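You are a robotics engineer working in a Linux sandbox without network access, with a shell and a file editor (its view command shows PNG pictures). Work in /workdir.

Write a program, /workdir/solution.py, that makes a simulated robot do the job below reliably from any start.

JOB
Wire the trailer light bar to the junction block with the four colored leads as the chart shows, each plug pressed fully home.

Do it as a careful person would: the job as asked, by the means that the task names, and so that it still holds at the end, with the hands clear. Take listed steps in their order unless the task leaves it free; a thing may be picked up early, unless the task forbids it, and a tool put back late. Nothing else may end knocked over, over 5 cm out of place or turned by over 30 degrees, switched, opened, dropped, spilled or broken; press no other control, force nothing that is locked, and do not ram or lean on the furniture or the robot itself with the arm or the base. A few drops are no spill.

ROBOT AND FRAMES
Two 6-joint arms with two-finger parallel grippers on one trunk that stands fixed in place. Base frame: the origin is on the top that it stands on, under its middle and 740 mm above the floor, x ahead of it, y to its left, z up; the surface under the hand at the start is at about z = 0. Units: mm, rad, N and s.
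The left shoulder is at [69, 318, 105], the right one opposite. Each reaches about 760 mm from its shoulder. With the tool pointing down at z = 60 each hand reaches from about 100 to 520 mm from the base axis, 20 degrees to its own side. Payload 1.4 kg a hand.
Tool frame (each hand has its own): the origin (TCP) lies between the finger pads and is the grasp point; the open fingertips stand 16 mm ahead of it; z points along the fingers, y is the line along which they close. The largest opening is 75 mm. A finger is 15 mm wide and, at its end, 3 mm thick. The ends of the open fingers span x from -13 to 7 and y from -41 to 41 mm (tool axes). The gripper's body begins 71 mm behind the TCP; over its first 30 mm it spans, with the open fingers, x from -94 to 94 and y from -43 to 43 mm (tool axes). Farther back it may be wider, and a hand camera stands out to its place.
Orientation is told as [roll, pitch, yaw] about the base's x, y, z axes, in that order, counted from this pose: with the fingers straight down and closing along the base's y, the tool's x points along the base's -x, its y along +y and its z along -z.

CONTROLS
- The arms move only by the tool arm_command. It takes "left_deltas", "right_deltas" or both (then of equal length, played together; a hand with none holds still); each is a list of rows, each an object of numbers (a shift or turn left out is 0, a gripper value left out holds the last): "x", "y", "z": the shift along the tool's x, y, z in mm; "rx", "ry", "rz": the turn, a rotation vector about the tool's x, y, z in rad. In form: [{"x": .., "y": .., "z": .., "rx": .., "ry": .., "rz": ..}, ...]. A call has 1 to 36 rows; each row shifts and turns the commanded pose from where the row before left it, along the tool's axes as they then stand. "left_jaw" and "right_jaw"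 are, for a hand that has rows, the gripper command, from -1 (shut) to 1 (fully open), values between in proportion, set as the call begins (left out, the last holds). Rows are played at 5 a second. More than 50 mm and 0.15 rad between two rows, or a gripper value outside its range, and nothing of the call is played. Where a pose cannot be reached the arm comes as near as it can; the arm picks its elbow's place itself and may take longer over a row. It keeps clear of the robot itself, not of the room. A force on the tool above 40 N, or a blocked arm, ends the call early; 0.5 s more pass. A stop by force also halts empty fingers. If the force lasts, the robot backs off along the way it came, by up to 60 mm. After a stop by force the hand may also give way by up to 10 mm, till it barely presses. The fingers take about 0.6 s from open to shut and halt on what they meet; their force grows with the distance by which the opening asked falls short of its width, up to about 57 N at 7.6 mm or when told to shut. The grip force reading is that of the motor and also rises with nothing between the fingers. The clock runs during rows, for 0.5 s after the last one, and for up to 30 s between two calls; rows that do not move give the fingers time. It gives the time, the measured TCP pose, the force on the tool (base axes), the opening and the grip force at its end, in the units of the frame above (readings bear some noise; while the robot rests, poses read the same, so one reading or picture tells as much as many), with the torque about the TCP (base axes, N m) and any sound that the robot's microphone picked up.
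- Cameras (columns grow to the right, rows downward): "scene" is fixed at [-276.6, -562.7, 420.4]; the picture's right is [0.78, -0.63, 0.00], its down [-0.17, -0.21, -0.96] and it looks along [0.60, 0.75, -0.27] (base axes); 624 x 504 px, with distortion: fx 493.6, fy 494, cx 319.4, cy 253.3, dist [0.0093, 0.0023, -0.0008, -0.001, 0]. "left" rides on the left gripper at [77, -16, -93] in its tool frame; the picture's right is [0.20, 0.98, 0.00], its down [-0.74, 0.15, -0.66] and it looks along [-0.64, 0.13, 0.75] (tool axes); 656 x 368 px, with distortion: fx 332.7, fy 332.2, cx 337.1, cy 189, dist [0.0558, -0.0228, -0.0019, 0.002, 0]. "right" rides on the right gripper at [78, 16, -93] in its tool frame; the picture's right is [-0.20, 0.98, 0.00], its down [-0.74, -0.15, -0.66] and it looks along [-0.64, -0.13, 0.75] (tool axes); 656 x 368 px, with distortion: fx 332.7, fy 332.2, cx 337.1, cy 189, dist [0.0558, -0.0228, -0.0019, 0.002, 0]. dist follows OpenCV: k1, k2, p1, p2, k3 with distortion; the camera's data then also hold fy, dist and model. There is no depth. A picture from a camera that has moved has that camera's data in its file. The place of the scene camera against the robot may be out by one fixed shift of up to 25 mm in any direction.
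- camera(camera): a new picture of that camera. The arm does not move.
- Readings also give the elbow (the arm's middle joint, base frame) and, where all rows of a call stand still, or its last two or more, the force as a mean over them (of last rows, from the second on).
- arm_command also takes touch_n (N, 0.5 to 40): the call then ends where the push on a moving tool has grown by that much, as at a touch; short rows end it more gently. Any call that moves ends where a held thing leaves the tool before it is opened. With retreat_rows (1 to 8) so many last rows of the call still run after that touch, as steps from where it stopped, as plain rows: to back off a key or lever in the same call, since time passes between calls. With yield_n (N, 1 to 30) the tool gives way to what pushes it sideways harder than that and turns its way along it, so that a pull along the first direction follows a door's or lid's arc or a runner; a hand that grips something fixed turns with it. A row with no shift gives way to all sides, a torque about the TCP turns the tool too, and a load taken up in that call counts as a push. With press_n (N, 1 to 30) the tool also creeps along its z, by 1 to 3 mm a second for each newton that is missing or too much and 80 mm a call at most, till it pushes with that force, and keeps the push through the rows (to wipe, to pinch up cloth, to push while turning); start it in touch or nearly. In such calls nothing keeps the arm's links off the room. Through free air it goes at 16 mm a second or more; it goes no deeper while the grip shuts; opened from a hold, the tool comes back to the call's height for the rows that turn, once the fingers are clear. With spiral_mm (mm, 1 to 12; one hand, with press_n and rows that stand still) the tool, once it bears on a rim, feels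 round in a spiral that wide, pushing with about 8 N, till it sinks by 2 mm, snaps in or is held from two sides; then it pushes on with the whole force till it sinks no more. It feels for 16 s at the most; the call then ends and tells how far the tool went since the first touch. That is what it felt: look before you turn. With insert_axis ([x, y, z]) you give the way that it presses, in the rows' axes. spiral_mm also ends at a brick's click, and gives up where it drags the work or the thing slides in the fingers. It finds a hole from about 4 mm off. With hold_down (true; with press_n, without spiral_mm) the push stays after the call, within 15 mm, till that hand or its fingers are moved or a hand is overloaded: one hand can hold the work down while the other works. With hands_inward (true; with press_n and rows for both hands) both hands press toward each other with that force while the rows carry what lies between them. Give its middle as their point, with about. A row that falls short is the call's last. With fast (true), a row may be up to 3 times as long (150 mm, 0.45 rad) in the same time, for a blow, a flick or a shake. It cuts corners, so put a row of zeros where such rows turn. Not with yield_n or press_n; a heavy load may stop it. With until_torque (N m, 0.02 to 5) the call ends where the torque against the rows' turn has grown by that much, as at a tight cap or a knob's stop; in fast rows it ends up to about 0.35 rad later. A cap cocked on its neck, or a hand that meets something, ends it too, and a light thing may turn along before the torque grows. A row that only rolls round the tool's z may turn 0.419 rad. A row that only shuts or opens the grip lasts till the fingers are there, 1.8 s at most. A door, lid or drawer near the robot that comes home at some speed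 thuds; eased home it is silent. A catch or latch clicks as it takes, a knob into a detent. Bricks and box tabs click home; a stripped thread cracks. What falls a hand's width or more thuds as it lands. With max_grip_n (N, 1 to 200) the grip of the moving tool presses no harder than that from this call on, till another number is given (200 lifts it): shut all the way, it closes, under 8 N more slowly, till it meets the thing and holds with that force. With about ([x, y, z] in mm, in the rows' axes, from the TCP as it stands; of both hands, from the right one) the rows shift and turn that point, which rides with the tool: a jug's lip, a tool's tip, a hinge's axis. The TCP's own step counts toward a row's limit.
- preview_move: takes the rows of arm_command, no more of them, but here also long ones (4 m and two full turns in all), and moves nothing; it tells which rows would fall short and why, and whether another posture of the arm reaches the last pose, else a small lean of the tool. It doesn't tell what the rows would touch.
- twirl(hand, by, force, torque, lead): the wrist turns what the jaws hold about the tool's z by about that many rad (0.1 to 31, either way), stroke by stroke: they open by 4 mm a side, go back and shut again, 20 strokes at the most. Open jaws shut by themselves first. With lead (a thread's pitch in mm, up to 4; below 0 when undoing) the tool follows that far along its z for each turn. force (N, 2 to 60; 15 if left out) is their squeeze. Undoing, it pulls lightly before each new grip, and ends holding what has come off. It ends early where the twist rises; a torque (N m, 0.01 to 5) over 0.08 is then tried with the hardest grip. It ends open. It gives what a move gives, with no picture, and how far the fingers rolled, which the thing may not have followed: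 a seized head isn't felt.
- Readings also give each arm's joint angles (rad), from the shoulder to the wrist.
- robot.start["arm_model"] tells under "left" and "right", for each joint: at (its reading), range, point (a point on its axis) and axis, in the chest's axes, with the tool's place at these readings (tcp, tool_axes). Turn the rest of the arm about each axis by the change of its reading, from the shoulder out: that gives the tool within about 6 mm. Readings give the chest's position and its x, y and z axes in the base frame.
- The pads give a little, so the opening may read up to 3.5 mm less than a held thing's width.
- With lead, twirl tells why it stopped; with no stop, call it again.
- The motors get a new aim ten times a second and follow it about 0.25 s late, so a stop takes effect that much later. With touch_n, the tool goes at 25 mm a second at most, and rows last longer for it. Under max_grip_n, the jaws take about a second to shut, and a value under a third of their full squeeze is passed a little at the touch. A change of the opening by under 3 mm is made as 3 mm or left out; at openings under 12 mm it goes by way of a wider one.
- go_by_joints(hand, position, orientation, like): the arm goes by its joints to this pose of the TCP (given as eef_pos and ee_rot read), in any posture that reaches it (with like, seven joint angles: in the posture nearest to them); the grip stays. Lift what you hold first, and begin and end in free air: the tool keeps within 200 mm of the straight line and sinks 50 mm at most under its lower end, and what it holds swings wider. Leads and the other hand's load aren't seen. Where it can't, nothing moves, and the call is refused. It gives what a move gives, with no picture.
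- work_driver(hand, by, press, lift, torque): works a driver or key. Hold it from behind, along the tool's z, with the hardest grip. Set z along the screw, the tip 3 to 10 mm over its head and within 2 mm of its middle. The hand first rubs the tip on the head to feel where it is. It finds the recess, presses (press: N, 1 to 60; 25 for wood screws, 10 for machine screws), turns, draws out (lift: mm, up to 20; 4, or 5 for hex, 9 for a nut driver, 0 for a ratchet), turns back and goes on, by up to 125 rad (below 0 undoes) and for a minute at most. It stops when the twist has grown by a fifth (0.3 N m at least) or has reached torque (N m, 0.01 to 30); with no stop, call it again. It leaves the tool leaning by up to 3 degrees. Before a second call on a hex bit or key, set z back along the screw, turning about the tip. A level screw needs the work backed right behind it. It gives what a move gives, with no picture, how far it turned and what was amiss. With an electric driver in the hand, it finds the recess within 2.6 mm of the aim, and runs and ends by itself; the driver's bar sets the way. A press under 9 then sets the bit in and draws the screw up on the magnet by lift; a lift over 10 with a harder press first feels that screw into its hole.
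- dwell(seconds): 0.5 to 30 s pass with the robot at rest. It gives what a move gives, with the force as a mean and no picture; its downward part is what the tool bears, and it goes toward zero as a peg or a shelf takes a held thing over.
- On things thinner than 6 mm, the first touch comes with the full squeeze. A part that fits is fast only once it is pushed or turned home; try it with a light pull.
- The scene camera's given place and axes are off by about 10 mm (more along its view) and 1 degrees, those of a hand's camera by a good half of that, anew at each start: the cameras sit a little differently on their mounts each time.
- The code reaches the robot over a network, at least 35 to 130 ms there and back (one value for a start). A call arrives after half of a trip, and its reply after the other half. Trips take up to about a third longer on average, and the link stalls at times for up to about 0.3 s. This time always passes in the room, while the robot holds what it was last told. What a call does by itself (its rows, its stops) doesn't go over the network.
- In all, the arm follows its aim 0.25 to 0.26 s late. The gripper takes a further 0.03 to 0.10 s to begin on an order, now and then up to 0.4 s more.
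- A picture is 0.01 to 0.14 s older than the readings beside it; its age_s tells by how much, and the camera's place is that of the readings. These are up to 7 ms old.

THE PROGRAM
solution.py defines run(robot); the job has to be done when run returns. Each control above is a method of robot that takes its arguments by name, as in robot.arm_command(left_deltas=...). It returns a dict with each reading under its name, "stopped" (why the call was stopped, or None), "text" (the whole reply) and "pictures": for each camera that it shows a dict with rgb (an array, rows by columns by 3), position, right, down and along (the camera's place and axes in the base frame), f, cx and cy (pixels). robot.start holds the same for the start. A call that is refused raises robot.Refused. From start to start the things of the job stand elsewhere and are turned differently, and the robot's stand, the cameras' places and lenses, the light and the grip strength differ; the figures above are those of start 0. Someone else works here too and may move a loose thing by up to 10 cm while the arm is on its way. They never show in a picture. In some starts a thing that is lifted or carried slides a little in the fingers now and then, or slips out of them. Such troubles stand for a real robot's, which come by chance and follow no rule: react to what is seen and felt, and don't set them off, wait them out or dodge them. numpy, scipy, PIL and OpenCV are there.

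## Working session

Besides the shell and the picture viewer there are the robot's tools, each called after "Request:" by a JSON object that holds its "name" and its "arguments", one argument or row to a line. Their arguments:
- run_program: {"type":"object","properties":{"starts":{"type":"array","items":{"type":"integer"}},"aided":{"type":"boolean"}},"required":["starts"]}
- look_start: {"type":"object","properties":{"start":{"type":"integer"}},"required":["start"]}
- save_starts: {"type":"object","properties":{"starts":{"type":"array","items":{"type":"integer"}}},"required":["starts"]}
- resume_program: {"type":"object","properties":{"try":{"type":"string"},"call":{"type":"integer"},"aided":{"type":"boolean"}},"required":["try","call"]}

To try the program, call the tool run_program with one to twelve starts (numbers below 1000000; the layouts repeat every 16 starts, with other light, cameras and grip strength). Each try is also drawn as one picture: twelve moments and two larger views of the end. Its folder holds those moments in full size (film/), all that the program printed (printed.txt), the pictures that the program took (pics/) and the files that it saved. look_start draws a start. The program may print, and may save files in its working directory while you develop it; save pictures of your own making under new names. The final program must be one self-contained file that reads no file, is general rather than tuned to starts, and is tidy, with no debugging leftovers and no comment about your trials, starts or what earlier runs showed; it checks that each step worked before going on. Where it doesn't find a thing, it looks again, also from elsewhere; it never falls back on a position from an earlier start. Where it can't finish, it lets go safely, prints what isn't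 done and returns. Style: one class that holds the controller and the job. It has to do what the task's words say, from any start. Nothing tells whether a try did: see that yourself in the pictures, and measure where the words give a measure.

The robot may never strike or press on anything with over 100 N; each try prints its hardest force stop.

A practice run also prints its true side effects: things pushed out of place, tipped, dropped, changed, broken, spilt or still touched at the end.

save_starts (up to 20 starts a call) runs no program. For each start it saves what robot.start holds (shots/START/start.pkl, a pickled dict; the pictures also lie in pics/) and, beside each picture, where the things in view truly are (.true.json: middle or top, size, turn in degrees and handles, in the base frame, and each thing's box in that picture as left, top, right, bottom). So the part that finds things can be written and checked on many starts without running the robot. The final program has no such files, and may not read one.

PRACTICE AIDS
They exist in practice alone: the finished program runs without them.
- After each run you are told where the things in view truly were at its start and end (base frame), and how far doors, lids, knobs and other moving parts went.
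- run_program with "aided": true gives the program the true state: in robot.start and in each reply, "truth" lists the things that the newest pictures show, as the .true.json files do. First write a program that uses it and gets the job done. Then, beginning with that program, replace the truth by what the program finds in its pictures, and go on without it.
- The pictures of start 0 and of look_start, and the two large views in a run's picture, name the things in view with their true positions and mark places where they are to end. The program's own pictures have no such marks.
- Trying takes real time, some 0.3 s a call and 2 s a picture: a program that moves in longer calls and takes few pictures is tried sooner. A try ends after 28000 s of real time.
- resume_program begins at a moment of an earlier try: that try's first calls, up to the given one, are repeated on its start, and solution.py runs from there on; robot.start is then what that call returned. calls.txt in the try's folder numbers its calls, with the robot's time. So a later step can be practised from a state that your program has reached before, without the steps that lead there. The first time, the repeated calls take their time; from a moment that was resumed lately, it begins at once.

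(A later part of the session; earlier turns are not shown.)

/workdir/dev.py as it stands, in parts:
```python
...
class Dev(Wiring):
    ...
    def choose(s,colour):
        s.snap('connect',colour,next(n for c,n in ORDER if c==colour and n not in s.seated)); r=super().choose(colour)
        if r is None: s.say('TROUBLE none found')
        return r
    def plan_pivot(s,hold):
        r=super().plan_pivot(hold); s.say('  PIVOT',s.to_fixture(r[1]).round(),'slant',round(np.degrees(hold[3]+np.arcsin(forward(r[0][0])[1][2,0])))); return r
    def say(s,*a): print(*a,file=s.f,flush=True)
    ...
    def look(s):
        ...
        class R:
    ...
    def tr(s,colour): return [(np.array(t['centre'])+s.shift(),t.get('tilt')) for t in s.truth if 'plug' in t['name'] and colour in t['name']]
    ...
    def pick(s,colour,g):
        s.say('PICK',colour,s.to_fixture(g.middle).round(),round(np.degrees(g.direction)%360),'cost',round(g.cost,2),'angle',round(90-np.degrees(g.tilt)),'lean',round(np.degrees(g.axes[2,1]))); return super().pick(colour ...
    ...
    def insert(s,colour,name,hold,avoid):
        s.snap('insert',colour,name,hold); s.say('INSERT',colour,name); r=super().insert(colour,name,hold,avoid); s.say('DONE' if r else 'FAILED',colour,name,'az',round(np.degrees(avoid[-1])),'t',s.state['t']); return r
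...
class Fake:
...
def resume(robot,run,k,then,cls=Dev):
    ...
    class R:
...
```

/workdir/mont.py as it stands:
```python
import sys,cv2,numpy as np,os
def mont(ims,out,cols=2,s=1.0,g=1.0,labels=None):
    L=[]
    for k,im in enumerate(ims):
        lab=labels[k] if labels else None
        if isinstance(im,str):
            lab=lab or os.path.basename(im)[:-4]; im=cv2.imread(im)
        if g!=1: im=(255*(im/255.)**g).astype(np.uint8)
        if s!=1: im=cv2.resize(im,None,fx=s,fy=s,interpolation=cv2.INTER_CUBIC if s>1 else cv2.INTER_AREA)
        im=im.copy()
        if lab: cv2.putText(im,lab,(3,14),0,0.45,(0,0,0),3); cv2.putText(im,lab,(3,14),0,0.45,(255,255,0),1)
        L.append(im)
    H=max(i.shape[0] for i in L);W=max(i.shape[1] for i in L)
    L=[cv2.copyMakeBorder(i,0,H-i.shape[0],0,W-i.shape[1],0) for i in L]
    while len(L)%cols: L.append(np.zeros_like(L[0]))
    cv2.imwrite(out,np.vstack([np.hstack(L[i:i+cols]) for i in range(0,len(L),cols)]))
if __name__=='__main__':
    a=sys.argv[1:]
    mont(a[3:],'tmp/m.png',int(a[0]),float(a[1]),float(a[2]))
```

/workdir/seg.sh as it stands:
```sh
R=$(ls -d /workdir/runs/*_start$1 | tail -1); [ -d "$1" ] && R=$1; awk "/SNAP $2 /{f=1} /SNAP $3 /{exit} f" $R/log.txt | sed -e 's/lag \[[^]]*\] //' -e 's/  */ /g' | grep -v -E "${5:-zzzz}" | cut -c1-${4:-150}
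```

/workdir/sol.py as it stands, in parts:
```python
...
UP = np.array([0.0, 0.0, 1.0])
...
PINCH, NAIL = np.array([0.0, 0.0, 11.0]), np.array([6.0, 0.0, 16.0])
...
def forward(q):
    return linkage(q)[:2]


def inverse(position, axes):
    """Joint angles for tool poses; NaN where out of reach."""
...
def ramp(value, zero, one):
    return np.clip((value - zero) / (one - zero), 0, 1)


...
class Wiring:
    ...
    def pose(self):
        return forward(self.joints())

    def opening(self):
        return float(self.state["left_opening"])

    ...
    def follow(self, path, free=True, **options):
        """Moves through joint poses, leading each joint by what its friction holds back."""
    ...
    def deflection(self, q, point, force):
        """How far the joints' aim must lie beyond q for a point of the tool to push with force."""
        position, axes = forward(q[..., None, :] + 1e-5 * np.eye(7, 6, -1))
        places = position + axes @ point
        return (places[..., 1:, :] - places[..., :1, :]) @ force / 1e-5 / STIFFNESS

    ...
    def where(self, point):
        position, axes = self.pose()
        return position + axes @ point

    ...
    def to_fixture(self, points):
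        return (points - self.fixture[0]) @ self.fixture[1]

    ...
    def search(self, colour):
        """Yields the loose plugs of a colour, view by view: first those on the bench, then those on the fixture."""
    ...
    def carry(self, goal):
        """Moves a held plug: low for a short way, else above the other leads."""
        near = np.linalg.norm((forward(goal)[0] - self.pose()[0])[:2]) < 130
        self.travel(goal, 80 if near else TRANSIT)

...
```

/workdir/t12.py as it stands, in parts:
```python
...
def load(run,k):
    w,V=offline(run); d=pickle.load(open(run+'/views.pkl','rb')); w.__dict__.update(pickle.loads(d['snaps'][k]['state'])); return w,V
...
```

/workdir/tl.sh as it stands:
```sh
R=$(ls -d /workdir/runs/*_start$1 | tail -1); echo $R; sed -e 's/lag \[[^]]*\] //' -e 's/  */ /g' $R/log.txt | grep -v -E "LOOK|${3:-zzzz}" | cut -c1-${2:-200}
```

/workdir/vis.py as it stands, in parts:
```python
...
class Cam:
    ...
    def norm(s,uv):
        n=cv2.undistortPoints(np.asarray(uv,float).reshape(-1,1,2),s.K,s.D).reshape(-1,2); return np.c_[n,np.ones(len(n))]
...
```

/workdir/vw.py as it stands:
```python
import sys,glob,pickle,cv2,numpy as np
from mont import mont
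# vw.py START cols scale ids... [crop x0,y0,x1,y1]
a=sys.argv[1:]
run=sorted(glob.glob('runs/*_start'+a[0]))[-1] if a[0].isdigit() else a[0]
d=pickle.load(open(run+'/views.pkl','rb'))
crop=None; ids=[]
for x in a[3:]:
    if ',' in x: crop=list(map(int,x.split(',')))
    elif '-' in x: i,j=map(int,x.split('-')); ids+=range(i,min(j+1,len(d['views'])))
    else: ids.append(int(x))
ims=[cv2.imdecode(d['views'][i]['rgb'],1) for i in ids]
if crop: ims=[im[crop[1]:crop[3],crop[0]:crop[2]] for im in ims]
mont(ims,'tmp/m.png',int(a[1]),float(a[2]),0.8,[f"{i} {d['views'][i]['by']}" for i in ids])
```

```bash
cd /workdir; sh seg.sh 27 9 12 170 "LOOK|view_of"; echo; sh seg.sh 29 31 32 170 "LOOK|view_of"; echo;  sh seg.sh 29 35 36 170 "LOOK|view_of"
```

```text
SNAP 9 call 129 connect ['brown', 'TAIL']
PICK brown [-141. 90. 7.] 202 cost 0.6 angle 61 lean -17
 . 23 travel<approach t 258.6 p [138.5 364.9 72.2] F [0.1, 0.0, -1.1] o 24.9 0.0 
 find 30 brown [(0.78, [-142, 90, 8], 204)] truth [([-141, 89, 9], 90), ([-1, 23, 54], 1)]
 . 1 travel<approach t 260.6 p [138.1 364.4 44.5] F [1.5, 0.6, 2.1] o 24.9 0.0 
 find 31 brown [(0.74, [-142, 89, 8], 205)] truth [([-141, 89, 9], 90), ([-1, 23, 54], 1)]
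GRASP q 0 cost 0.6 tilt 0.5 lean -0.3 off [4.5 2.1 2.9]
 . 1 pick<pick t 262.2 p [136.4 364.2 37.4] F [-0.7, -0.6, 1.2] o 24.9 0.1 
 . 4 pick<pick t 263.6 p [136.8 364.7 22.5] F [0.8, 1.6, 6.9] o 24.9 0.1 
 . 1 grip<close_on t 266.0 p [136.1 365. 21.4] F [0.9, -1.0, 5.0] o 16.5 14.4 
 . 1 grip<close_on t 267.2 p [137.3 362.6 22.8] F [1.5, 0.4, 5.7] o 24.4 0.0 
 . 3 close_on<close_on t 268.3 p [137.8 365.2 26.3] F [-1.1, -1.2, -1.7] o 24.4 0.0 
 . 1 grip<close_on t 270.7 p [138. 366.1 26.5] F [1.4, 0.5, -0.6] o 15.7 12.9 
 . 7 push<close_on t 273.2 p [142.3 370.3 18.4] F [0.3, 1.0, 17.4] o 13.6 12.5 
 . 6 unload<close_on t 275.0 p [141.5 367.5 21. ] F [-0.4, -0.3, 0.4] o 13.6 12.8 
 . 1 grip<close_on t 276.4 p [141.7 367.4 21. ] F [0.0, 0.4, 0.0] o 13.6 13.5 
SQUARED 7 13.6
 . 4 pick<pick t 277.8 p [161.8 375.2 56.2] F [-2.4, -0.7, -0.8] o 0.0 0.0 ['stopped in row 4 (left hand): the held thing left the tool; the commanded pose is now the mea
TROUBLE the brown plug slipped out
 . 1 unload<let_go t 278.6 p [161.4 375.4 55.9] F [-0.6, -0.3, -0.5] o 0.0 0.1 
 . 1 grip<let_go t 280.0 p [161.3 375.5 55.9] F [-0.3, 0.2, -0.3] o 24.9 0.1 
SNAP 10 call 156 connect ['brown', 'TAIL']
PICK brown [-126. 93. 7.] 205 cost 0.3 angle 61 lean -9
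 . 19 travel<approach t 300.1 p [153.5 367.8 70.4] F [-0.3, 0.6, 1.9] o 24.9 0.0 
 find 33 brown [(0.71, [-129, 90, 8], 205)] truth [([-127, 91, 9], 90), ([-1, 23, 54], 1)]
 . 1 travel<approach t 302.1 p [150.5 364. 41.6] F [-0.1, 1.2, 1.6] o 24.9 0.0 
 find 34 brown [] truth [([-127, 91, 9], 90), ([-1, 23, 54], 1)]
 confirm 34 [142. 360. 9.] [143. 358. 9.] 0.39
GRASP q 0 cost 4.4 tilt 0.5 lean -0.0 off [4.7 1.8 0.7]
 . 3 pick<pick t 304.3 p [152.4 362.4 34.1] F [-1.7, 1.5, 1.3] o 24.9 0.1 
 . 3 pick<pick t 305.5 p [150.6 361. 22.4] F [3.8, 4.3, 5.3] o 24.9 0.0 
 . 1 grip<close_on t 307.9 p [150.3 360.8 22.1] F [4.6, 4.3, 4.9] o 16.5 13.8 
 . 1 grip<close_on t 309.0 p [150.2 360.8 22.1] F [5.1, 2.3, 4.6] o 25.5 0.1 
 . 3 close_on<close_on t 310.2 p [153.7 362.6 26.1] F [4.9, 3.0, 1.1] o 25.5 0.1 
 . 1 grip<close_on t 312.8 p [153.6 362.7 26.2] F [5.0, 3.2, 0.5] o 16.2 15.0 
 . 7 push<close_on t 315.3 p [158.9 368.9 16.9] F [2.3, 1.3, 15.7] o 13.6 14.7 
 . 5 unload<close_on t 316.9 p [157.6 366.6 18.9] F [0.3, 1.2, 0.2] o 13.6 13.5 
 . 1 grip<close_on t 318.2 p [157.5 366.8 18.9] F [0.2, -0.2, -0.1] o 13.6 14.5 
SQUARED 7 13.6
 . 4 pick<pick t 319.6 p [175.4 370.1 54.4] F [-1.8, -1.4, -1.2] o 13.6 14.4 
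 HOLD 35 [26.4 -0.5 25.2] 60 edge 0.44 c [ 7.7 -0.5 14.6] tilt 89 truth [ 6.1 0. 15.2] 92
SNAP 11 call 176 stand_up ['brown']
 PIVOT [-34. 93. 0.] slant 46
 . 5 travel<carry t 321.6 p [196.8 378.7 79.1] F [0.9, 2.0, 0.3] o 13.6 14.2 
 . 5 travel<carry t 323.3 p [222.2 391.3 79.5] F [1.2, 2.4, 0.3] o 13.6 13.6 
 . 5 travel<carry t 324.9 p [235.9 399.1 43. ] F [-0.2, 0.5, 1.5] o 13.6 13.4 
 . 1 stand_up<stand_up t 326.8 p [235.3 392.1 39.9] F [-0.3, -0.5, -0.9] o 13.6 6.2 
 . 18 stand_up<stand_up t 331.5 p [232.4 373.4 34.7] F [-0.3, 0.8, 0.6] o 0.0 0.6 ['stopped in row 18 (left hand): the held thing left the tool; the commanded pose is now
 . 1 grip<stand_up t 332.9 p [232.4 373.4 34.7] F [0.1, 0.5, 0.8] o 0.0 0.1 
 . 1 unload<stand_up t 333.7 p [232.5 373.4 34.8] F [-0.8, 0.7, 1.1] o 0.0 0.2 
 . 4 stand_up<stand_up t 335.1 p [231.3 392.5 71.2] F [-0.8, -0.2, -1.6] o 0.0 0.0 
TROUBLE the brown plug slipped out
 . 1 unload<let_go t 335.9 p [231.8 392.5 71.2] F [-0.7, 0.7, 0.4] o 0.0 0.1 
 . 1 grip<let_go t 337.2 p [231.7 392.7 71.2] F [0.1, -0.3, 0.6] o 25.2 0.0 

SNAP 31 call 378 connect ['green', '4']
PICK green [ -31. -116. 7.] 146 cost 1.47 angle 70 lean 17
 . 19 travel<approach t 701.5 p [244.9 141.9 72.5] F [-1.2, 0.9, 0.6] o 25.0 0.0 
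 find 75 green [(0.89, [-32, -111, 7], 149)] truth [([-32, -112, 10], 79), ([157, -149, 54], 0)]
 . 1 travel<approach t 703.4 p [244.2 148.9 44.9] F [-1.0, 0.3, 1.7] o 25.0 0.0 
 find 76 green [] truth [([-32, -112, 10], 79), ([157, -149, 54], 0)]
 confirm 76 [238. 157. 9.] [238. 156. 9.] 0.55
GRASP q 0 cost 1.4 tilt 0.35 lean 0.3 off [ 4.7 -2.7 2.3]
 . 1 pick<pick t 705.4 p [245.7 149.7 37.2] F [0.0, -0.3, 1.2] o 25.0 0.0 
 . 4 pick<pick t 706.8 p [244.2 149.1 23.8] F [1.6, -2.4, 6.6] o 24.8 0.1 
 . 1 grip<close_on t 709.5 p [243.4 148.6 22.3] F [1.6, -0.8, 3.7] o 14.0 14.5 
 . 4 pick<pick t 711.1 p [266.6 137.3 57.7] F [-2.0, 2.4, -0.7] o 0.0 0.1 ['stopped in row 4 (left hand): the held thing left the tool; the commanded pose is now the meas
TROUBLE the green plug slipped out
 . 1 unload<let_go t 711.9 p [266.4 137.2 57.6] F [-0.9, 1.2, 0.2] o 0.0 0.1 
 . 1 grip<let_go t 713.3 p [266.4 137.2 57.6] F [-0.8, -0.3, -0.2] o 25.0 0.0 

SNAP 35 call 431 connect ['white', 'GROUND']
PICK white [ -76. -219. 7.] 66 cost 0.3 angle 61 lean 9
 . 13 travel<approach t 793.2 p [187.3 39.7 69.8] F [-0.2, -0.1, 1.9] o 25.0 0.0 
 find 86 white [(0.9, [-75, -216, 8], 65)] truth [([-76, -214, 7], 90), ([-38, -230, 7], 90)]
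 . 1 travel<approach t 796.2 p [189.8 43.3 42.7] F [-0.1, -1.4, 0.6] o 25.0 0.0 
 find 87 white [(0.91, [-75, -217, 8], 65), (0.86, [-36, -234, 7], 63)] truth [([-76, -214, 7], 90), ([-38, -230, 7], 90)]
GRASP q 0 cost 0.3 tilt 0.5 lean 0.15 off [-2.1 -4.5 1.9]
 . 1 pick<pick t 798.3 p [187.9 42.8 35.7] F [-0.1, 1.4, 1.7] o 25.0 0.0 
 . 3 pick<pick t 799.4 p [187.9 42.9 24. ] F [-0.4, -0.1, 3.3] o 25.2 0.0 
 . 1 grip<close_on t 801.8 p [187.4 44. 23.5] F [-0.4, -0.3, 3.0] o 14.4 14.8 
 . 1 grip<close_on t 803.0 p [190.5 42.3 24.2] F [0.2, -1.8, 4.7] o 25.2 0.1 
 . 3 close_on<close_on t 804.1 p [188. 41.7 26.3] F [0.4, -1.1, -0.6] o 25.2 0.0 
 . 1 grip<close_on t 806.7 p [187.7 42.1 28. ] F [-0.6, 0.4, -1.0] o 13.8 13.8 
 . 7 push<close_on t 808.6 p [185. 40.8 25. ] F [0.4, -1.6, 17.5] o 14.0 14.1 
 . 5 unload<close_on t 810.2 p [187. 42.1 27.7] F [-0.3, 0.8, 0.3] o 14.0 13.7 
 . 1 grip<close_on t 811.6 p [186.6 41.9 27.7] F [0.2, -0.1, 0.9] o 14.0 13.7 
SQUARED 7 14.0
 . 4 pick<pick t 813.2 p [176.8 19.4 56. ] F [0.7, -0.7, -0.1] o 0.0 4.4 ['stopped in row 4 (left hand): the held thing left the tool; the commanded pose is now the measu
TROUBLE the white plug slipped out
 . 1 unload<let_go t 814.0 p [177.5 19.3 56. ] F [-0.7, 0.3, 0.6] o 0.0 4.4 
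 . 1 grip<let_go t 815.4 p [177.7 19.5 56. ] F [0.7, 0.6, -0.9] o 25.0 0.0 
```

```bash
cd /workdir; cat x1.py | head -40; cat > solution.py <<'E'
import sys; sys.path.insert(0,'/workdir')
from dev import *
class X(Dev):
    watch=False
    def play(s,*a,**k):
        r=super().play(*a,**k)
        if s.watch:
            s.look(); p,R=s.pose(); T=sorted(s.tr(''),key=lambda t:np.linalg.norm(t[0]-p))
            if T: s.say('      in hand',(R.T@(T[0][0]-p)).round(1),T[0][1],'z',T[0][0][2].round(1))
        return r
    def close_on(s,axes):
        s.look(); s.watch=True; super().close_on(axes)
def go(w,colour,name,*a):
    w.pick(colour,w.choose(colour))
def run(robot): resume(robot,'030_start27',9,go,X)
E
```

```text
from dev import *
PAR=dict(heel=34,z0=5.5,rise=5,tilt=0.17,force=1,low=24,phi=0.8,mint=-0.5,lead=2.5)
class X(Dev):
    def tell(s,tag):
        s.look(); p,R=s.pose(); T=sorted(s.tr(''),key=lambda t:np.linalg.norm(t[0]-p))
        tl=np.degrees(np.arcsin(R[2,0]))
        if T: s.say('  TELL',tag,'c',(R.T@(T[0][0]-p)).round(1),'phi',T[0][1],'hand tilt',round(tl),'a',round(T[0][1]-tl),'nail',s.to_fixture(s.where(NAIL)).round(1),'o',s.opening(),s.state['left_gripper_force'])
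    def plan_pivot(self, hold):
        ball, plug_axes = self.held(hold); H=PAR['heel']
        heel = ball - H * plug_axes[:, 2]
        plans = []
        for side, u, ease in zip(*grid([-1, 1], [-34, 9], [0, 0.12, 0.24])):
            inward = -side * self.fixture[1][:, 1]
            azimuth = np.arctan2(inward[1], inward[0])
            wall = self.from_fixture([u, side * BLOCK_END, 0])
            tilt = min(np.clip(PAR['phi'] - hold[3], PAR['mint'], 0) + ease, 0)
            t = np.r_[0, 0, np.linspace(0, 1, 12)]
            axes = hand_frame(azimuth, tilt + t * (PAR['tilt'] - tilt))
            end = np.arcsin(np.clip((axes[-1] @ (NAIL - heel) @ inward - PIN_RADIUS) / H,0,0.8))
            angles = hold[3] + tilt + t * (end - hold[3] - tilt)
            places = wall - np.outer(PIN_RADIUS + H * np.sin(angles), inward) + np.outer(PAR['z0'] + PAR['rise'] * ramp(t,0,0.6) + H * np.cos(angles), UP)
            places[:2] += np.outer([15, 7], 0.5 * UP - inward)
            places += axes @ (NAIL - heel)
            places[:, 2] = np.minimum(places[:, 2], wall[2] + 36)
            path = inverse(places - axes @ NAIL, axes)
            if (self.joint_margin(path) > 0.03).all() and self.body_clearance(path, 14).min() > 6:
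                gap = self.room_gaps(path, 14)[:, :len(HAND)].min()
                crowded = self.other_plugs(wall - np.outer([8, 25], inward), self.where(PINCH)).min() < 12
                cost = (np.linalg.norm(wall - self.where(PINCH)) / 80 + abs(path[0, 5] - self.joints()[5]) / 2
                        + 12 * max(hold[3]+tilt-0.8,0) + 4 * ramp(gap, 6, -2) + 2 * crowded + (u > 0))
                if PAR.get('side') and side!=PAR['side']: cost+=100
                plans.append((cost, path, wall, inward,(side,u,ease,round(gap),round(tilt,2),places[[2,-1],2].round())))
        if not plans:
            raise Trouble("the ends of the block are out of reach")
        b=min(plans, key=lambda plan: plan[0]); self.say('  PLAN',[(round(float(p[0]),1),*[float(x) for x in p[4][:5]]) for p in sorted(plans,key=lambda p:p[0])[:5]],b[4][5]); return b[1:4]
    def stand_up(self,colour):
        path, wall, inward = self.plan_pivot(self.hold)
        self.carry(path[0])
        self.follow(path[1:2], jaw=0, force=PAR['force'], pause=5)
        self.tell('start')
```

Request:
{"name": "resume_program", "arguments": {
  "try": "030_start27",
  "call": 129,
  "aided": true
}}

```text
start 27: the program ran to its end; ended at 277 s after 34 calls; force stops 0; side effects: bar lead brown a is still touched; picture: runs/031_start27/film.png
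truly, at the start (base frame, mm): white lamp lead middle [133.0, -25.0, 3.0]; brown lamp lead middle [167.0, 485.0, 3.0]; brown bullet plug middle [117.0, 362.0, 7.0], turned -79.0 degrees; brown bullet plug middle [158.0, 352.0, 7.0], turned 40.0 degrees; yellow lamp lead middle [245.0, 547.0, 3.0]; yellow bullet plug middle [258.0, 414.0, 7.0], turned 71.0 degrees; yellow bullet plug middle [298.0, 426.0, 7.0], turned -168.0 degrees; green lamp lead middle [311.0, -58.0, 3.0]; green bullet plug middle [295.0, 58.0, 7.0], turned 173.0 degrees; green bullet plug middle [333.0, 75.0, 7.0], turned 31.0 degrees
truly, at the end (base frame, mm): white lamp lead middle [133.0, -25.0, 3.0]; white bullet plug middle [142.0, 107.0, 7.0], turned 149.0 degrees; brown lamp lead middle [281.0, 399.0, 66.0]; brown bullet plug middle [141.0, 368.0, 43.0], turned 111.0 degrees; brown bullet plug middle [258.0, 293.0, 54.0], turned -139.0 degrees; yellow lamp lead middle [312.0, 383.0, 58.0]; yellow bullet plug middle [258.0, 247.0, 55.0], turned -150.0 degrees; yellow bullet plug middle [416.0, 420.0, 54.0], turned -114.0 degrees; green lamp lead middle [311.0, -58.0, 3.0]; green bullet plug middle [295.0, 58.0, 7.0], turned 173.0 degrees; green bullet plug middle [333.0, 75.0, 7.0], turned 31.0 degrees; light bar chart middle [583.0, 253.0, 133.0], turned -87.0 degrees
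```

```bash
cd /workdir; sh tl.sh 27 170 "view_of"; python vw.py 27 4 1.3 6-14 200,60,500,300
```

```text
/workdir/runs/031_start27
SNAP 0 call 129 connect ['brown', 'TAIL']
PICK brown [-142. 92. 7.] 201 cost 0.6 angle 61 lean -17
 . 23 travel<approach t 257.6 p [138.2 367.8 71.7] F [-0.1, 1.2, 1.2] o 24.9 0.1 
 find 5 brown [(0.81, [-142, 90, 8], 203)] truth [([-141, 89, 9], 90), ([-1, 23, 54], 1)]
 . 1 travel<approach t 259.0 p [137.9 364.1 45.4] F [1.1, -0.5, 0.2] o 24.9 0.1 
 find 6 brown [(0.71, [-142, 89, 8], 205)] truth [([-141, 89, 9], 90), ([-1, 23, 54], 1)]
GRASP q 0 cost 0.6 tilt 0.5 lean -0.3 off [4.5 2.1 2.9]
 . 1 pick<pick t 260.5 p [137. 364. 37.6] F [0.1, -1.1, 1.8] o 24.9 0.0 
 . 4 pick<pick t 261.9 p [136.3 364.7 22.5] F [2.4, 0.7, 7.7] o 24.9 0.0 
 . 1 grip<close_on t 264.4 p [135.9 365.1 21.7] F [1.1, -0.3, 4.5] o 16.5 15.7 
 in hand [ 1.8 -0.8 15.2] 90 z 10.1
 . 1 grip<close_on t 265.6 p [136.6 363.3 22.6] F [1.3, 0.3, 5.0] o 24.4 0.0 
 in hand [ 1.5 1.4 15.3] 90 z 10.1
 . 3 close_on<close_on t 266.9 p [137.4 365.1 27.1] F [0.2, -0.6, -1.3] o 24.6 0.0 
 in hand [ 0.5 1.5 20.2] 90 z 10.1
 . 1 grip<close_on t 269.4 p [137.5 365.6 27.8] F [-0.5, 0.0, 0.2] o 14.5 8.0 
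 in hand [ 0.2 -0.9 21.5] 90 z 10.1
 . 7 push<close_on t 271.9 p [142.3 370. 18.5] F [-0.4, 0.1, 15.9] o 13.3 14.4 
 in hand [ 6.4 -4. 15.5] 90 z 9.1
 . 6 unload<close_on t 273.8 p [141.7 366.9 21.1] F [-0.3, -1.7, 0.9] o 13.3 14.5 
 in hand [ 3.9 -0.6 16.4] 90 z 9.1
 . 1 grip<close_on t 275.3 p [141.8 367. 21.1] F [-0.3, -1.2, 0.7] o 13.3 14.7 
 in hand [ 3.9 -0.7 16.3] 90 z 9.1
SQUARED 14 13.3
 . 4 pick<pick t 276.8 p [161.6 375.2 56. ] F [-2.0, -1.3, -0.4] o 13.6 14.8 
 in hand [ 4.1 0.3 16.3] 91 z 44.1
real time 58 calls 120 band [ 3.09 9.04 8.752 11.027 8.269 5.995]
```

View /workdir/tmp/m.png

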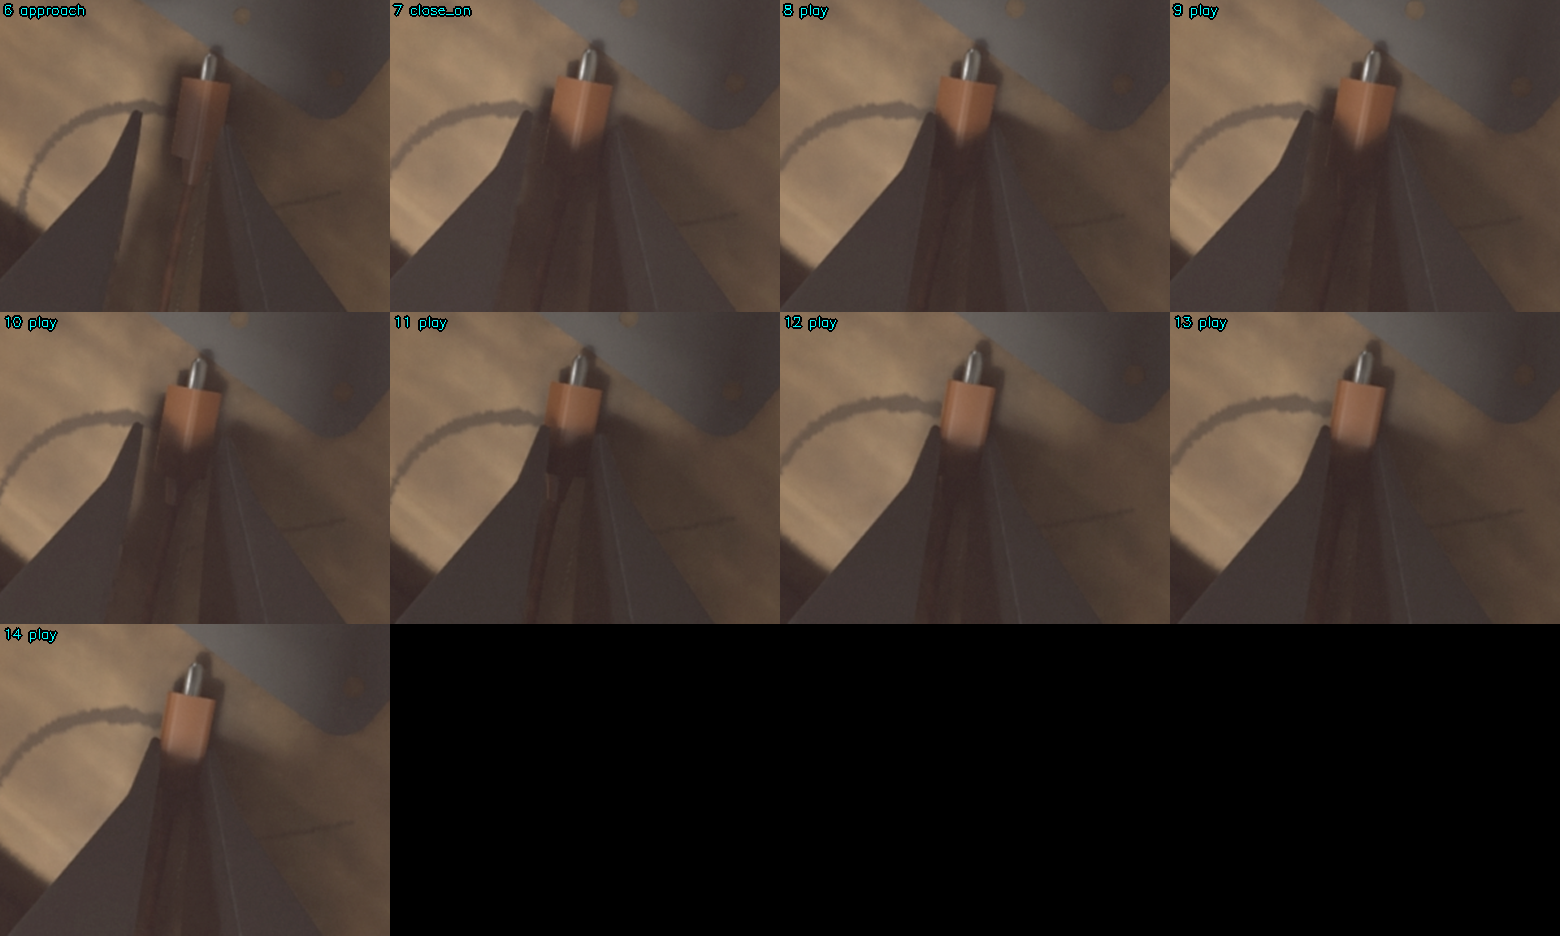

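```bash
cd /workdir; grep -n -E "27[4-9]\.[0-9]" runs/030_start27/calls.txt | cut -c1-200 | head; grep -n -E " 70[6-9]\.[0-9]| 71[01]\.[0-9]" runs/030_start29/calls.txt | cut -c1-200; grep -h -B1 "left the tool" runs/030_start*/log.txt | grep "left the tool" | sed -e 's/lag \[[^]]*\] //' -e 's/  */ /g' | cut -c1-130
```

```text
152:152 275.0 s arm_command
153:153 276.4 s arm_command
154:154 277.8 s arm_command
155:155 278.6 s arm_command
386:386 706.8 s arm_command
387:387 709.5 s arm_command
388:388 711.1 s arm_command
389:389 711.9 s arm_command
 . 18 stand_up<stand_up t 328.5 p [228.9 374.7 35.5] F [-1.3, 0.3, 0.0] o 0.0 29.6 ['stopped in row 18 (left hand): the held thing
 . 1 grip<close_on t 148.7 p [318.4 339.7 30.3] F [-1.8, -0.9, 0.6] o 0.0 12.2 ['stopped in row 1 (left hand): the held thing left
 . 4 pick<pick t 670.0 p [341.1 336.2 57.5] F [1.4, -0.5, -0.1] o 13.9 0.1 ['stopped in row 4 (left hand): the held thing left the
 . 18 stand_up<stand_up t 809.2 p [223.1 115.7 33.1] F [-0.3, -1.8, 1.7] o 0.0 0.2 ['stopped in row 18 (left hand): the held thing
 . 4 pick<pick t 277.8 p [161.8 375.2 56.2] F [-2.4, -0.7, -0.8] o 0.0 0.0 ['stopped in row 4 (left hand): the held thing left the
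 . 18 stand_up<stand_up t 331.5 p [232.4 373.4 34.7] F [-0.3, 0.8, 0.6] o 0.0 0.6 ['stopped in row 18 (left hand): the held thing 
 . 18 stand_up<stand_up t 386.0 p [219.1 161.1 36.1] F [-0.1, -0.9, 0.0] o 0.6 0.1 ['stopped in row 18 (left hand): the held thing
 . 18 stand_up<stand_up t 643.7 p [222.9 161.1 38.3] F [-0.5, -0.3, -0.1] o 0.0 41.9 ['stopped in row 18 (left hand): the held thi
 . 4 travel<carry t 811.5 p [221.6 142.9 40.2] F [0.4, -0.8, 1.1] o 0.4 0.1 ['stopped in row 4 (left hand): the held thing left th
 . 18 stand_up<stand_up t 870.7 p [219.7 162.6 34.7] F [-0.6, 0.4, 1.1] o 0.0 31.9 ['stopped in row 18 (left hand): the held thing
 . 4 pick<pick t 153.5 p [339. 453.5 46.1] F [0.5, -0.4, 0.8] o 0.0 0.1 ['stopped in row 3 (left hand): the held thing left the to
 . 18 stand_up<stand_up t 467.5 p [238.2 373.9 52.3] F [-0.6, 0.5, -0.6] o 0.0 32.6 ['stopped in row 14 (left hand): the held thin
 . 18 stand_up<stand_up t 594.2 p [232.1 163.1 34.5] F [-0.4, -1.4, 1.3] o 1.4 0.8 ['stopped in row 18 (left hand): the held thing
 . 4 pick<pick t 711.1 p [266.6 137.3 57.7] F [-2.0, 2.4, -0.7] o 0.0 0.1 ['stopped in row 4 (left hand): the held thing left the 
 . 4 pick<pick t 813.2 p [176.8 19.4 56. ] F [0.7, -0.7, -0.1] o 0.0 4.4 ['stopped in row 4 (left hand): the held thing left the t
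 . 18 stand_up<stand_up t 945.9 p [234.8 161.7 41.5] F [0.4, -0.4, 0.7] o 0.0 31.5 ['stopped in row 17 (left hand): the held thing
```

```bash
cd /workdir; cat > pv.py <<'E'
import sys,glob,re
for s in sys.argv[1:]:
    run=sorted(glob.glob('/workdir/runs/*_start'+s))[-1] if s.isdigit() else s
    L=open(run+'/log.txt').read().split('\n'); last=None
    H=lambda l:re.match(r'\s*HOLD (\d+) \[.*?\] (-?\d+) edge (\S+) c \[\s*(\S+)\s+\S+\s+(\S+)\s*\] tilt \S+ truth ?(?:\[\s*(\S+)\s+\S+\s+(\S+)\s*\] (\d+))?',l)
    for i,l in enumerate(L):
        if 'HOLD' in l: last=H(l)
        if l.startswith('SNAP') and 'stand_up' in l:
            out=f"{run[-2:]} #{l.split()[1]:>2} c{l.split()[3]:>3} a{last[2]:>3} ({last[4]:>4},{last[5]:>4}) T({last[6]},{last[7]})"
            for m in L[i+1:i+25]:
                if m.startswith('SNAP'): break
                if 'PIVOT' in m: out+=' '+re.sub(r'\s+',' ',m[7:]).replace('.','').replace(' 0]',']')
                if re.match(r'\s*\. 1 stand_up',m): out+=' o'+re.search(r' o (\S+ \S+)',m)[1]
                if re.match(r'\s*\. [12]\d stand_up',m): out+=' > F'+re.search(r'F (\[.*?\]) o (\S+)',m)[1].replace(' ','')+' o'+re.search(r' o (\S+)',m)[1]
                if 'HOLD' in m: h=H(m); out+=f" a{h[2]} ({h[4]},{h[5]}) T({h[6]},{h[7]})"
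                if 'TROUBLE' in m: out+=' !!'+m[-12:]
            print(out)
E
python pv.py runs/030_start{24,25,26,27,28,29,30,31} | sort -k4,4 -k6,6 | cut -c1-170
```

```text
24 #14 c171 a 74 ( 1.6,16.6) T(3.3,16.4)  [-34 93] slant 60 o13.9 5.7 > F[-1.3,0.3,0.0] o0.0 !! slipped out
24 #16 c206 a 61 ( 2.4,14.1) T(3.,13.8)  [-34 93] slant 46 o13.9 5.8 > F[-0.4,3.5,4.1] o13.9 a33 (-9.7,15.6) T(-8.1,14.8)
24 #19 c242 a 52 ( 4.9,13.1) T(5.4,16.)  [-34 -93] slant 46 o13.9 4.8 > F[1.3,-1.9,5.1] o13.9 a29 (-9.,16.8) T(-8.1,16.9)
24 #22 c282 a 79 ( 7.1,12.8) T(8.2,12.2)  [-34 -93] slant 50 o13.9 5.3 > F[0.0,-2.2,4.7] o13.9 a27 (-8.6,16.1) T(-7.7,16.2)
25 #25 c264 a 53 ( 4.5,13.1) T(4.6,16.1)  [-34 -93] slant 46 o13.8 5.6 > F[0.4,-1.1,6.0] o13.8 a30 (-9.9,16.9) T(-9.1,16.5)
25 #30 c320 a 64 ( 0.5,16.4) T(1.7,14.6)  [-34 -93] slant 46 o13.8 5.4 > F[0.5,-1.7,5.3] o13.8 a24 (-7.7,16.6) T(-6.2,16.3)
25 #40 c416 a 78 ( 5.4,14.9) T(6.9,14.4)  [-34 -93] slant 49 o13.8 5.2 > F[-0.3,-3.2,4.6] o13.8 a28 (-7.8,15.1) T(-7.5,16.7)
25 #43 c458 a 72 ( 2.4,16.6) T(2.7,16.4)  [-34 -93] slant 46 o13.8 5.2 > F[0.0,-3.2,4.9] o13.8 a33 (-9.5,16.7) T(-9.2,18.4)
26 #14 c180 a 93 ( 3.9,10.3) T(4.9,9.4)  [-34 -93] slant 64 o13.9 5.5 > F[-0.1,-2.2,5.6] o13.9 a25 (-8.2,16.4) T(-6.1,16.5)
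26 #17 c225 a 60 ( 4.3, 15.) T(3.9,16.9)  [-34 -93] slant 46 o13.9 5.7 > F[0.6,-2.0,4.4] o13.9 a37 (-11.2,16.) T(-9.3,16.4)
26 #21 c279 a 81 ( 8.2,16.3) T(7.4,18.)  [-34 -93] slant 52 o13.6 5.2 > F[1.2,-2.4,5.8] o13.9 a32 (-9.7,16.7) T(-7.8,17.1)
26 #45 c424 a 71 ( 3.6,15.2) T(4.9,19.1)  [-34 -93] slant 46 !! for the arm
26 #48 c448 a 60 ( 5.6,18.9) T(3.8,24.7)  [-34 -93] slant 46 o13.6 5.6 > F[-0.3,-1.8,1.7] o0.0 !! slipped out
26 #50 c471 a 59 ( 2.8,13.5) T(1.7,17.2)  [-34 -93] slant 46 o13.9 4.3 > F[0.6,-2.7,6.0] o13.9 a-1 (2.3,14.2) T(-13.4,9.6) !! the fingers
26 #53 c496 a 59 ( 2.2,13.6) T(2.1,15.8)  [-34 -93] slant 46 o13.9 5.0 > F[0.5,-2.4,4.6] o13.9 a-1 (0.5,14.) T(-13.4,8.9) !! the fingers
26 #56 c523 a 58 ( 2.5,13.4) T(2.3,15.5)  [-34 -93] slant 46 o13.9 4.5 > F[0.7,-3.1,5.7] o13.9 a14 (-5.,9.1) T(-12.7,8.2) !! the fingers
26 #59 c548 a 59 ( 0.4,12.9) T(-0.6,16.1)  [ 9 -93] slant 46 o13.9 5.4 > F[-0.1,-3.0,5.7] o13.9 a25 (-7.6,14.3) T(-7.7,15.6)
26 #62 c584 a 77 ( 3.3,12.5) T(5.,11.)  [-34 -93] slant 55 o13.9 5.5 > F[-1.0,-1.8,4.4] o13.9 a35 (-10.1,17.2) T(-7.6,17.8)
26 #68 c651 a 75 ( 5.9,16.5) T(5.6,17.8)  [ 9 93] slant 46 o13.6 5.2 > F[0.7,2.6,5.7] o13.9 a20 (-6.5,15.) T(-4.9,13.9)
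27 #11 c176 a 60 ( 7.7,14.6) T(6.1,15.2)  [-34 93] slant 46 o13.6 6.2 > F[-0.3,0.8,0.6] o0.0 !! slipped out
27 #13 c204 a 52 ( 8.9,14.8) T(8.1,16.3)  [-34 93] slant 46 o13.6 5.9 > F[0.2,2.3,4.8] o13.9 a31 (-8.6,17.6) T(-8.,15.5)
27 #16 c239 a 77 ( 5.9,12.5) T(6.2,14.7)  [-34 -93] slant 48 !! for the arm
27 #19 c261 a 64 ( 1.1, 17.) T(2.8,16.4)  [-34 -93] slant 46 o13.9 5.5 > F[0.9,-2.1,5.3] o13.9 a26 (-8.,16.1) T(-7.,15.8)
27 #24 c318 a 84 (  8.,16.1) T(8.2,17.7)  [-34 -93] slant 55 o13.6 5.9 > F[0.1,-3.8,7.4] o13.9 a18 (-4.5,18.5) T(-3.1,17.8)
27 #27 c352 a 58 ( 2.3,13.8) T(2.5,15.9)  [-34 -93] slant 46 o13.9 6.3 > F[0.9,-2.1,5.2] o13.9 a25 (-8.,16.) T(-7.4,14.4)
27 #31 c399 a 88 ( 7.4,10.2) T(9.6,9.5)  [-34 -93] slant 66 o13.9 6.3 > F[0.1,-2.3,4.8] o13.9 a35 (-8.9,17.7) T(-7.5,16.6)
28 #10 c161 a 61 ( 6.5,16.7) T(5.5,17.9)  [-34 93] slant 46 o13.8 5.4 > F[0.2,2.5,5.5] o13.8 a31 (-8.9,19.4) T(-6.8,18.4)
28 #13 c204 a 57 ( 1.3,16.3) T(-0.3,24.2)  [-34 -93] slant 46 o14.2 5.4 > F[-0.1,-0.9,0.0] o0.6 !! slipped out
28 #15 c227 a 58 (  3.,14.6) T(4.6,16.9)  [ 9 -93] slant 46 o13.8 4.9 > F[0.0,-2.4,5.5] o13.8 a26 (-8.6,18.2) T(-6.9,17.6)
28 #21 c296 a 59 ( 2.2,13.9) T(0.1,15.4)  [-34 -93] slant 46 o13.8 5.4 > F[0.3,-2.4,5.9] o13.8 a26 (-7.6,16.3) T(-7.5,18.)
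28 #26 c348 a 60 (  4.,14.4) T(2.5,14.6)  [-34 -93] slant 46 o13.8 5.2 > F[-0.2,-2.2,4.1] o13.4 a37 (-9.8,17.) T(-9.6,19.1)
28 #32 c442 a 61 ( 2.8,12.8) T(1.,13.7)  [-34 -93] slant 46 !!t on the way
28 #34 c469 a 69 ( 1.6,14.6) T(1.5,13.6)  [-34 -93] slant 46 o13.8 5.9 > F[-0.6,0.4,1.1] o0.0 !! slipped out
29 #12 c153 a 59 ( 4.3,14.5) T(4.9,15.7)  [-34 93] slant 46 o13.8 5.5 > F[1.1,3.0,5.6] o13.8 a29 (-8.9,16.9) T(-8.,16.2)
29 #20 c241 a 80 ( 6.8,14.5) T(6.5,15.2)  [-34 93] slant 65 o13.8 5.4 > F[-0.6,0.5,-0.6] o0.0 !! slipped out
29 #22 c275 a 59 ( 2.8,13.5) T(2.7,13.7)  [-34 93] slant 46 o14.0 5.4 > F[0.2,3.5,4.9] o13.8 a30 (-8.5,18.3) T(-6.5,16.8)
29 #25 c316 a 81 ( 6.3,17.7) T(7.3,21.2)  [-34 -93] slant 53 o13.6 5.8 > F[-0.4,-1.4,1.3] o1.4 !! slipped out
29 #29 c354 a 52 ( 3.7,13.1) T(4.7,18.1)  [ 9 -93] slant 46 o13.8 5.0 > F[0.0,-2.3,4.8] o13.8 a30 (-8.8,15.5) T(-7.2,15.4)
29 #33 c407 a 65 ( 3.8,10.4) T(5.2,8.5)  [-34 -93] slant 46 o13.8 5.5 > F[-0.1,-2.0,6.9] o14.0 a7 (-3.7,14.) T(-2.3,14.6)
29 #37 c467 a 58 ( 1.6,17.4) T(1.4,23.4)  [-34 -93] slant 46 o14.0 5.4 > F[0.9,-2.9,5.8] o13.8 a35 (-10.6,17.6) T(-8.9,17.5)
29 #42 c524 a 89 ( 5.8, 9.6) T(11.4,4.9)  [-34 -93] slant 68 o13.6 5.8 > F[0.4,-0.4,0.7] o0.0 !! slipped out
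29 #47 c597 a 74 ( 1.1, 10.) T(2.9,8.2)  [-34 -93] slant 53 o13.8 5.0 > F[1.7,-4.0,5.7] o14.0 a32 (-10.1,16.2) T(-7.7,14.5)
30 #15 c190 a 62 (  7.,15.3) T(6.8,16.3)  [-34 93] slant 46 o13.8 5.6 > F[0.3,1.7,6.0] o13.8 a24 (-6.4,16.7) T(-6.5,16.6)
30 #18 c226 a 77 ( 5.4,12.4) T(4.4,13.6)  [-34 -93] slant 49 o13.8 6.0 > F[0.4,-2.0,6.0] o13.8 a24 (-7.5,17.1) T(-7.8,17.7)
30 #21 c261 a 89 ( 3.1, 9.4) T(10.9,8.8)  [-34 -93] slant 60 o13.8 5.7 > F[0.9,-4.4,6.8] o14.0 a23 (-6.4,16.7) T(-6.6,17.9)
30 #24 c295 a 58 ( 2.1, 13.) T(0.4,15.8)  [-34 -93] slant 46 o13.8 6.3 > F[1.5,-4.0,6.0] o13.8 a19 (-6.,15.8) T(-6.6,17.2)
31 #12 c177 a 65 ( 2.6,16.2) T(2.,14.9)  [-34 93] slant 46 o13.9 6.0 > F[-0.3,3.4,4.4] o13.9 a25 (-8.1,16.3) T(-7.2,15.7)
31 #15 c222 a 65 ( 4.4,13.7) T(4.6,14.5)  [-34 -93] slant 46 o13.9 6.3 > F[1.2,-2.1,5.0] o13.9 a24 (-7.8,15.) T(-7.8,15.6)
31 #18 c258 a 86 ( 5.8,10.8) T(18.8,7.9)  [-34 -93] slant 57 o13.7 5.9 > F[-0.5,-3.1,5.0] o13.9 a17 (-5.5,13.7) T(-5.,15.)
31 #21 c294 a 59 ( 4.1,14.3) T(2.3,16.6)  [-34 -93] slant 46 o13.9 6.4 > F[1.0,-3.1,5.0] o13.9 a24 (-7.2,13.9) T(-6.7,15.)
31 #24 c332 a 59 ( 3.1,13.8) T(1.7,14.1)  [-34 -93] slant 46 o13.9 6.2 > F[-0.5,-1.0,4.2] o13.9 a30 (-8.3,16.9) T(-7.9,16.)
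30 #27 c331 a 65 (-0.1,12.9) T(-1.2,14.3)  [-34 -93] slant 46 o14.1 5.8 > F[0.1,-1.6,5.4] o13.9 a29 (-8.9,17.) T(-9.4,17.9)
24 #31 c390 a 58 (-0.3,12.7) T(0.5,13.2)  [-34 -93] slant 46 o13.9 4.9 > F[1.1,-2.1,5.4] o13.9 a30 (-9.7,16.9) T(-7.3,15.9)
28 #18 c262 a 70 (-0.3,13.2) T(-0.1,9.6)  [-34 -93] slant 46 o13.8 5.0 > F[-0.2,-1.7,5.7] o13.8 a23 (-7.7,15.) T(-6.2,14.9)
26 #18 c234 a 37 (-11.2, 16.) T(-9.3,16.4)  [-34 -93] slant 37 o13.9 5.5 > F[0.7,-3.4,5.8] o13.9 a35 (-11.6,15.6) T(-10.,16.8)
24 #25 c316 a 58 (-2.4,11.8) T(-2.1,13.5)  [-34 -93] slant 46 o13.9 5.3 > F[-2.2,-2.2,4.4] o13.9 a26 (-8.4,14.3) T(-6.5,13.3)
25 #34 c350 a 57 (-3.2,11.9) T(1.4,7.6)  [-34 -93] slant 46 o13.8 5.3 > F[1.1,-1.3,1.2] o13.8 a17 (-5.1,8.6) T(-4.2,7.6)
28 #27 c357 a 37 (-9.8, 17.) T(-9.6,19.1)  [-34 -93] slant 37 o13.3 5.6 > F[-0.5,-0.3,-0.1] o0.0 !! slipped out
24 # 1 c 25 a 91 ( 5.5,10.4) T(8.,9.4)  [-34 93] slant 62 o13.9 4.8 > F[1.6,2.6,3.9] o13.9 a33 (-9.7,16.5) T(-8.1,14.6)
24 # 4 c 60 a 89 ( 5.8, 9.5) T(8.3,9.)  [-34 93] slant 60 o13.9 4.8 > F[1.3,2.7,5.1] o13.9 a21 (-6.9,15.2) T(-5.1,15.3)
24 # 7 c 95 a 58 ( 5.6,14.5) T(5.2,16.9)  [-34 93] slant 46 o13.9 5.5 > F[0.8,2.1,4.7] o13.9 a34 (-10.6,16.1) T(-9.2,15.8)
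25 # 1 c 26 a 53 ( 2.5,10.9) T(3.8,14.1)  [-34 93] slant 46 o13.8 5.6 > F[0.8,2.0,4.1] o13.8 a32 (-10.,15.6) T(-7.9,13.7)
25 # 6 c 77 a 52 ( 6.5,11.9) T(6.7,14.6)  [-34 93] slant 46 o13.8 5.1 > F[-1.1,2.6,5.1] o13.8 a28 (-8.1,17.5) T(-7.7,17.6)
26 # 1 c 25 a 89 ( 6.3, 9.8) T(8.2,9.8)  [-34 93] slant 60 o13.9 5.4 > F[-0.2,2.3,5.9] o14.1 a28 (-8.7,16.1) T(-7.1,15.7)
27 # 1 c 26 a 65 ( 2.1,15.3) T(4.1,14.5)  [-34 93] slant 46 o13.9 5.7 > F[-0.3,3.2,5.5] o13.9 a26 (-8.3,15.4) T(-8.2,14.3)
27 # 4 c 70 a 81 ( 6.7,15.8) T(7.7,15.5)  [-34 93] slant 52 o13.9 5.5 > F[0.6,2.6,6.0] o13.9 a28 (-8.7,16.5) T(-8.,15.5)
28 # 1 c 26 a 53 ( 3.6,12.2) T(3.7,14.9)  [-34 93] slant 46 o13.8 5.3 > F[-0.1,1.4,3.9] o13.8 a28 (-8.9,17.) T(-7.7,16.9)
28 # 4 c 72 a 81 ( 1.3, 13.) T(2.7,10.9)  [-34 93] slant 52 o14.0 5.3 > F[0.2,1.2,5.6] o13.9 a24 (-7.7,16.1) T(-6.,15.4)
29 # 2 c 43 a 55 ( 2.8,13.5) T(3.5,13.9)  [-34 93] slant 46 o13.8 4.9 > F[1.5,2.9,5.3] o13.8 a24 (-7.8,17.3) T(-7.3,16.1)
30 # 1 c 26 a 58 ( 2.5,13.7) T(2.3,14.9)  [-34 93] slant 46 o13.8 6.5 > F[-0.2,3.1,6.3] o13.8 a27 (-7.7,14.8) T(-7.4,15.5)
30 # 4 c 74 a 79 ( 4.6,12.9) T(6.3,11.9)  [-34 93] slant 50 o13.8 6.0 > F[-0.5,3.5,6.8] o13.8 a28 (-7.4,17.4) T(-6.6,16.7)
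31 # 1 c 26 a 82 ( 4.5,15.1) T(5.4,15.9)  [-34 93] slant 53 o13.9 6.1 > F[0.2,1.6,4.8] o13.9 a29 (-9.2,15.4) T(-8.7,15.6)
31 # 4 c 75 a 63 (-1.8,13.9) T(-1.3,12.5)  [-34 93] slant 46 o13.9 6.1 > F[-0.1,2.5,5.0] o13.9 a25 (-7.9,15.6) T(-6.7,15.2)
27 # 7 c105 a 58 ( 2.4,13.7) T(2.5,13.8)  [-34 93] slant 46 o13.9 6.0 > F[-1.1,1.4,4.3] o13.9 a27 (-8.8,15.7) T(-8.3,14.)
28 # 7 c107 a 60 ( 2.5,14.7) T(3.3,14.9)  [-34 93] slant 46 o13.8 5.5 > F[-0.1,1.6,5.2] o13.9 a26 (-8.6,16.2) T(-7.3,15.)
30 # 7 c111 a 59 ( 3.3,14.1) T(2.9,16.6)  [-34 93] slant 46 o13.8 6.1 > F[0.6,2.3,5.9] o13.8 a28 (-8.6,16.3) T(-7.5,16.2)
29 # 9 c117 a 83 ( 9.3, 6.7) T(10.6,5.1)  [-34 93] slant 54 o13.8 5.0 > F[1.2,2.7,5.8] o14.0 a23 (-7.3,15.7) T(-6.3,15.1)
31 # 7 c122 a 65 ( 2.5, 16.) T(3.4,15.8)  [-34 93] slant 46 o13.9 6.0 > F[0.3,2.4,5.3] o13.9 a24 (-7.7,14.7) T(-6.1,14.7)
26 # 9 c128 a 59 (  3.,13.8) T(1.6,16.4)  [-34 93] slant 46 o13.9 5.5 > F[0.0,1.8,5.6] o13.9 a27 (-9.,17.) T(-7.5,16.6)
```

```bash
cd /workdir; cat > x4.py <<'E'
from dev import *
class X(Dev):
    def tell(s,tag):
        s.look(); p,R=s.pose(); T=sorted(s.tr(''),key=lambda t:np.linalg.norm(t[0]-p))
        tl=np.degrees(np.arcsin(R[2,0]))
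        if T: s.say('  TELL',tag,'c',(R.T@(T[0][0]-p)).round(1),'phi',T[0][1],'hand tilt',round(tl),'a',round(T[0][1]-tl),'nail',s.to_fixture(s.where(NAIL)).round(1),'plug',s.to_fixture(T[0][0]).round(1),'o',s.opening(),s.state['left_gripper_force'],'F',s.state['left_ft_force'])
    def stand_up(self, colour):
        path, wall, inward = self.plan_pivot(self.hold)
        p,R=forward(path); self.say('plan',self.to_fixture(p+R@NAIL)[:,1:].round(1).tolist())
        self.carry(path[0]); self.tell('carried')
        self.follow(path[1:2], jaw=0, force=1, pause=5); self.tell('slack')
        axes = forward(path[-1])[1]
        push = self.deflection(path[-1], NAIL, inward)
        low = inverse(wall + 24 * UP - axes @ NAIL, axes) + self.deflection(path[-1], NAIL, 2.5 * inward - 5 * UP)
        P=np.vstack([path[2:] + np.outer(3 * ramp(np.arange(12), 0, 2), push), path[-1] + 4 * push, np.linspace(path[-1] + 4 * push, low, 5)])
        for a,b in ((0,3),(3,6),(6,9),(9,13),(13,16),(16,18)):
            self.follow(P[a:b],free=False); self.tell(b)
CASES={}
def case(robot):
    import glob,re
    t=robot.start['t']
    for run,k in CASES:
        d=pickle.load(open('/workdir/runs/'+run+'/views.pkl','rb')); n=d['snaps'][k]['n']
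        for l in open('/workdir/runs/'+run+'/calls.txt'):
            if l.split()[0]==str(n) and abs(float(l.split()[1])-t)<0.25: return run,k
E
cat > solution.py <<'E'
import sys; sys.path.insert(0,'/workdir')
import x4
from x4 import *
x4.CASES=[('030_start24',14),('030_start27',11),('030_start29',20),('030_start24',1),('030_start24',7)]
def run(robot): resume(robot,*case(robot),lambda w,c:w.stand_up(c),X)
E
```

```text
(no output)
```

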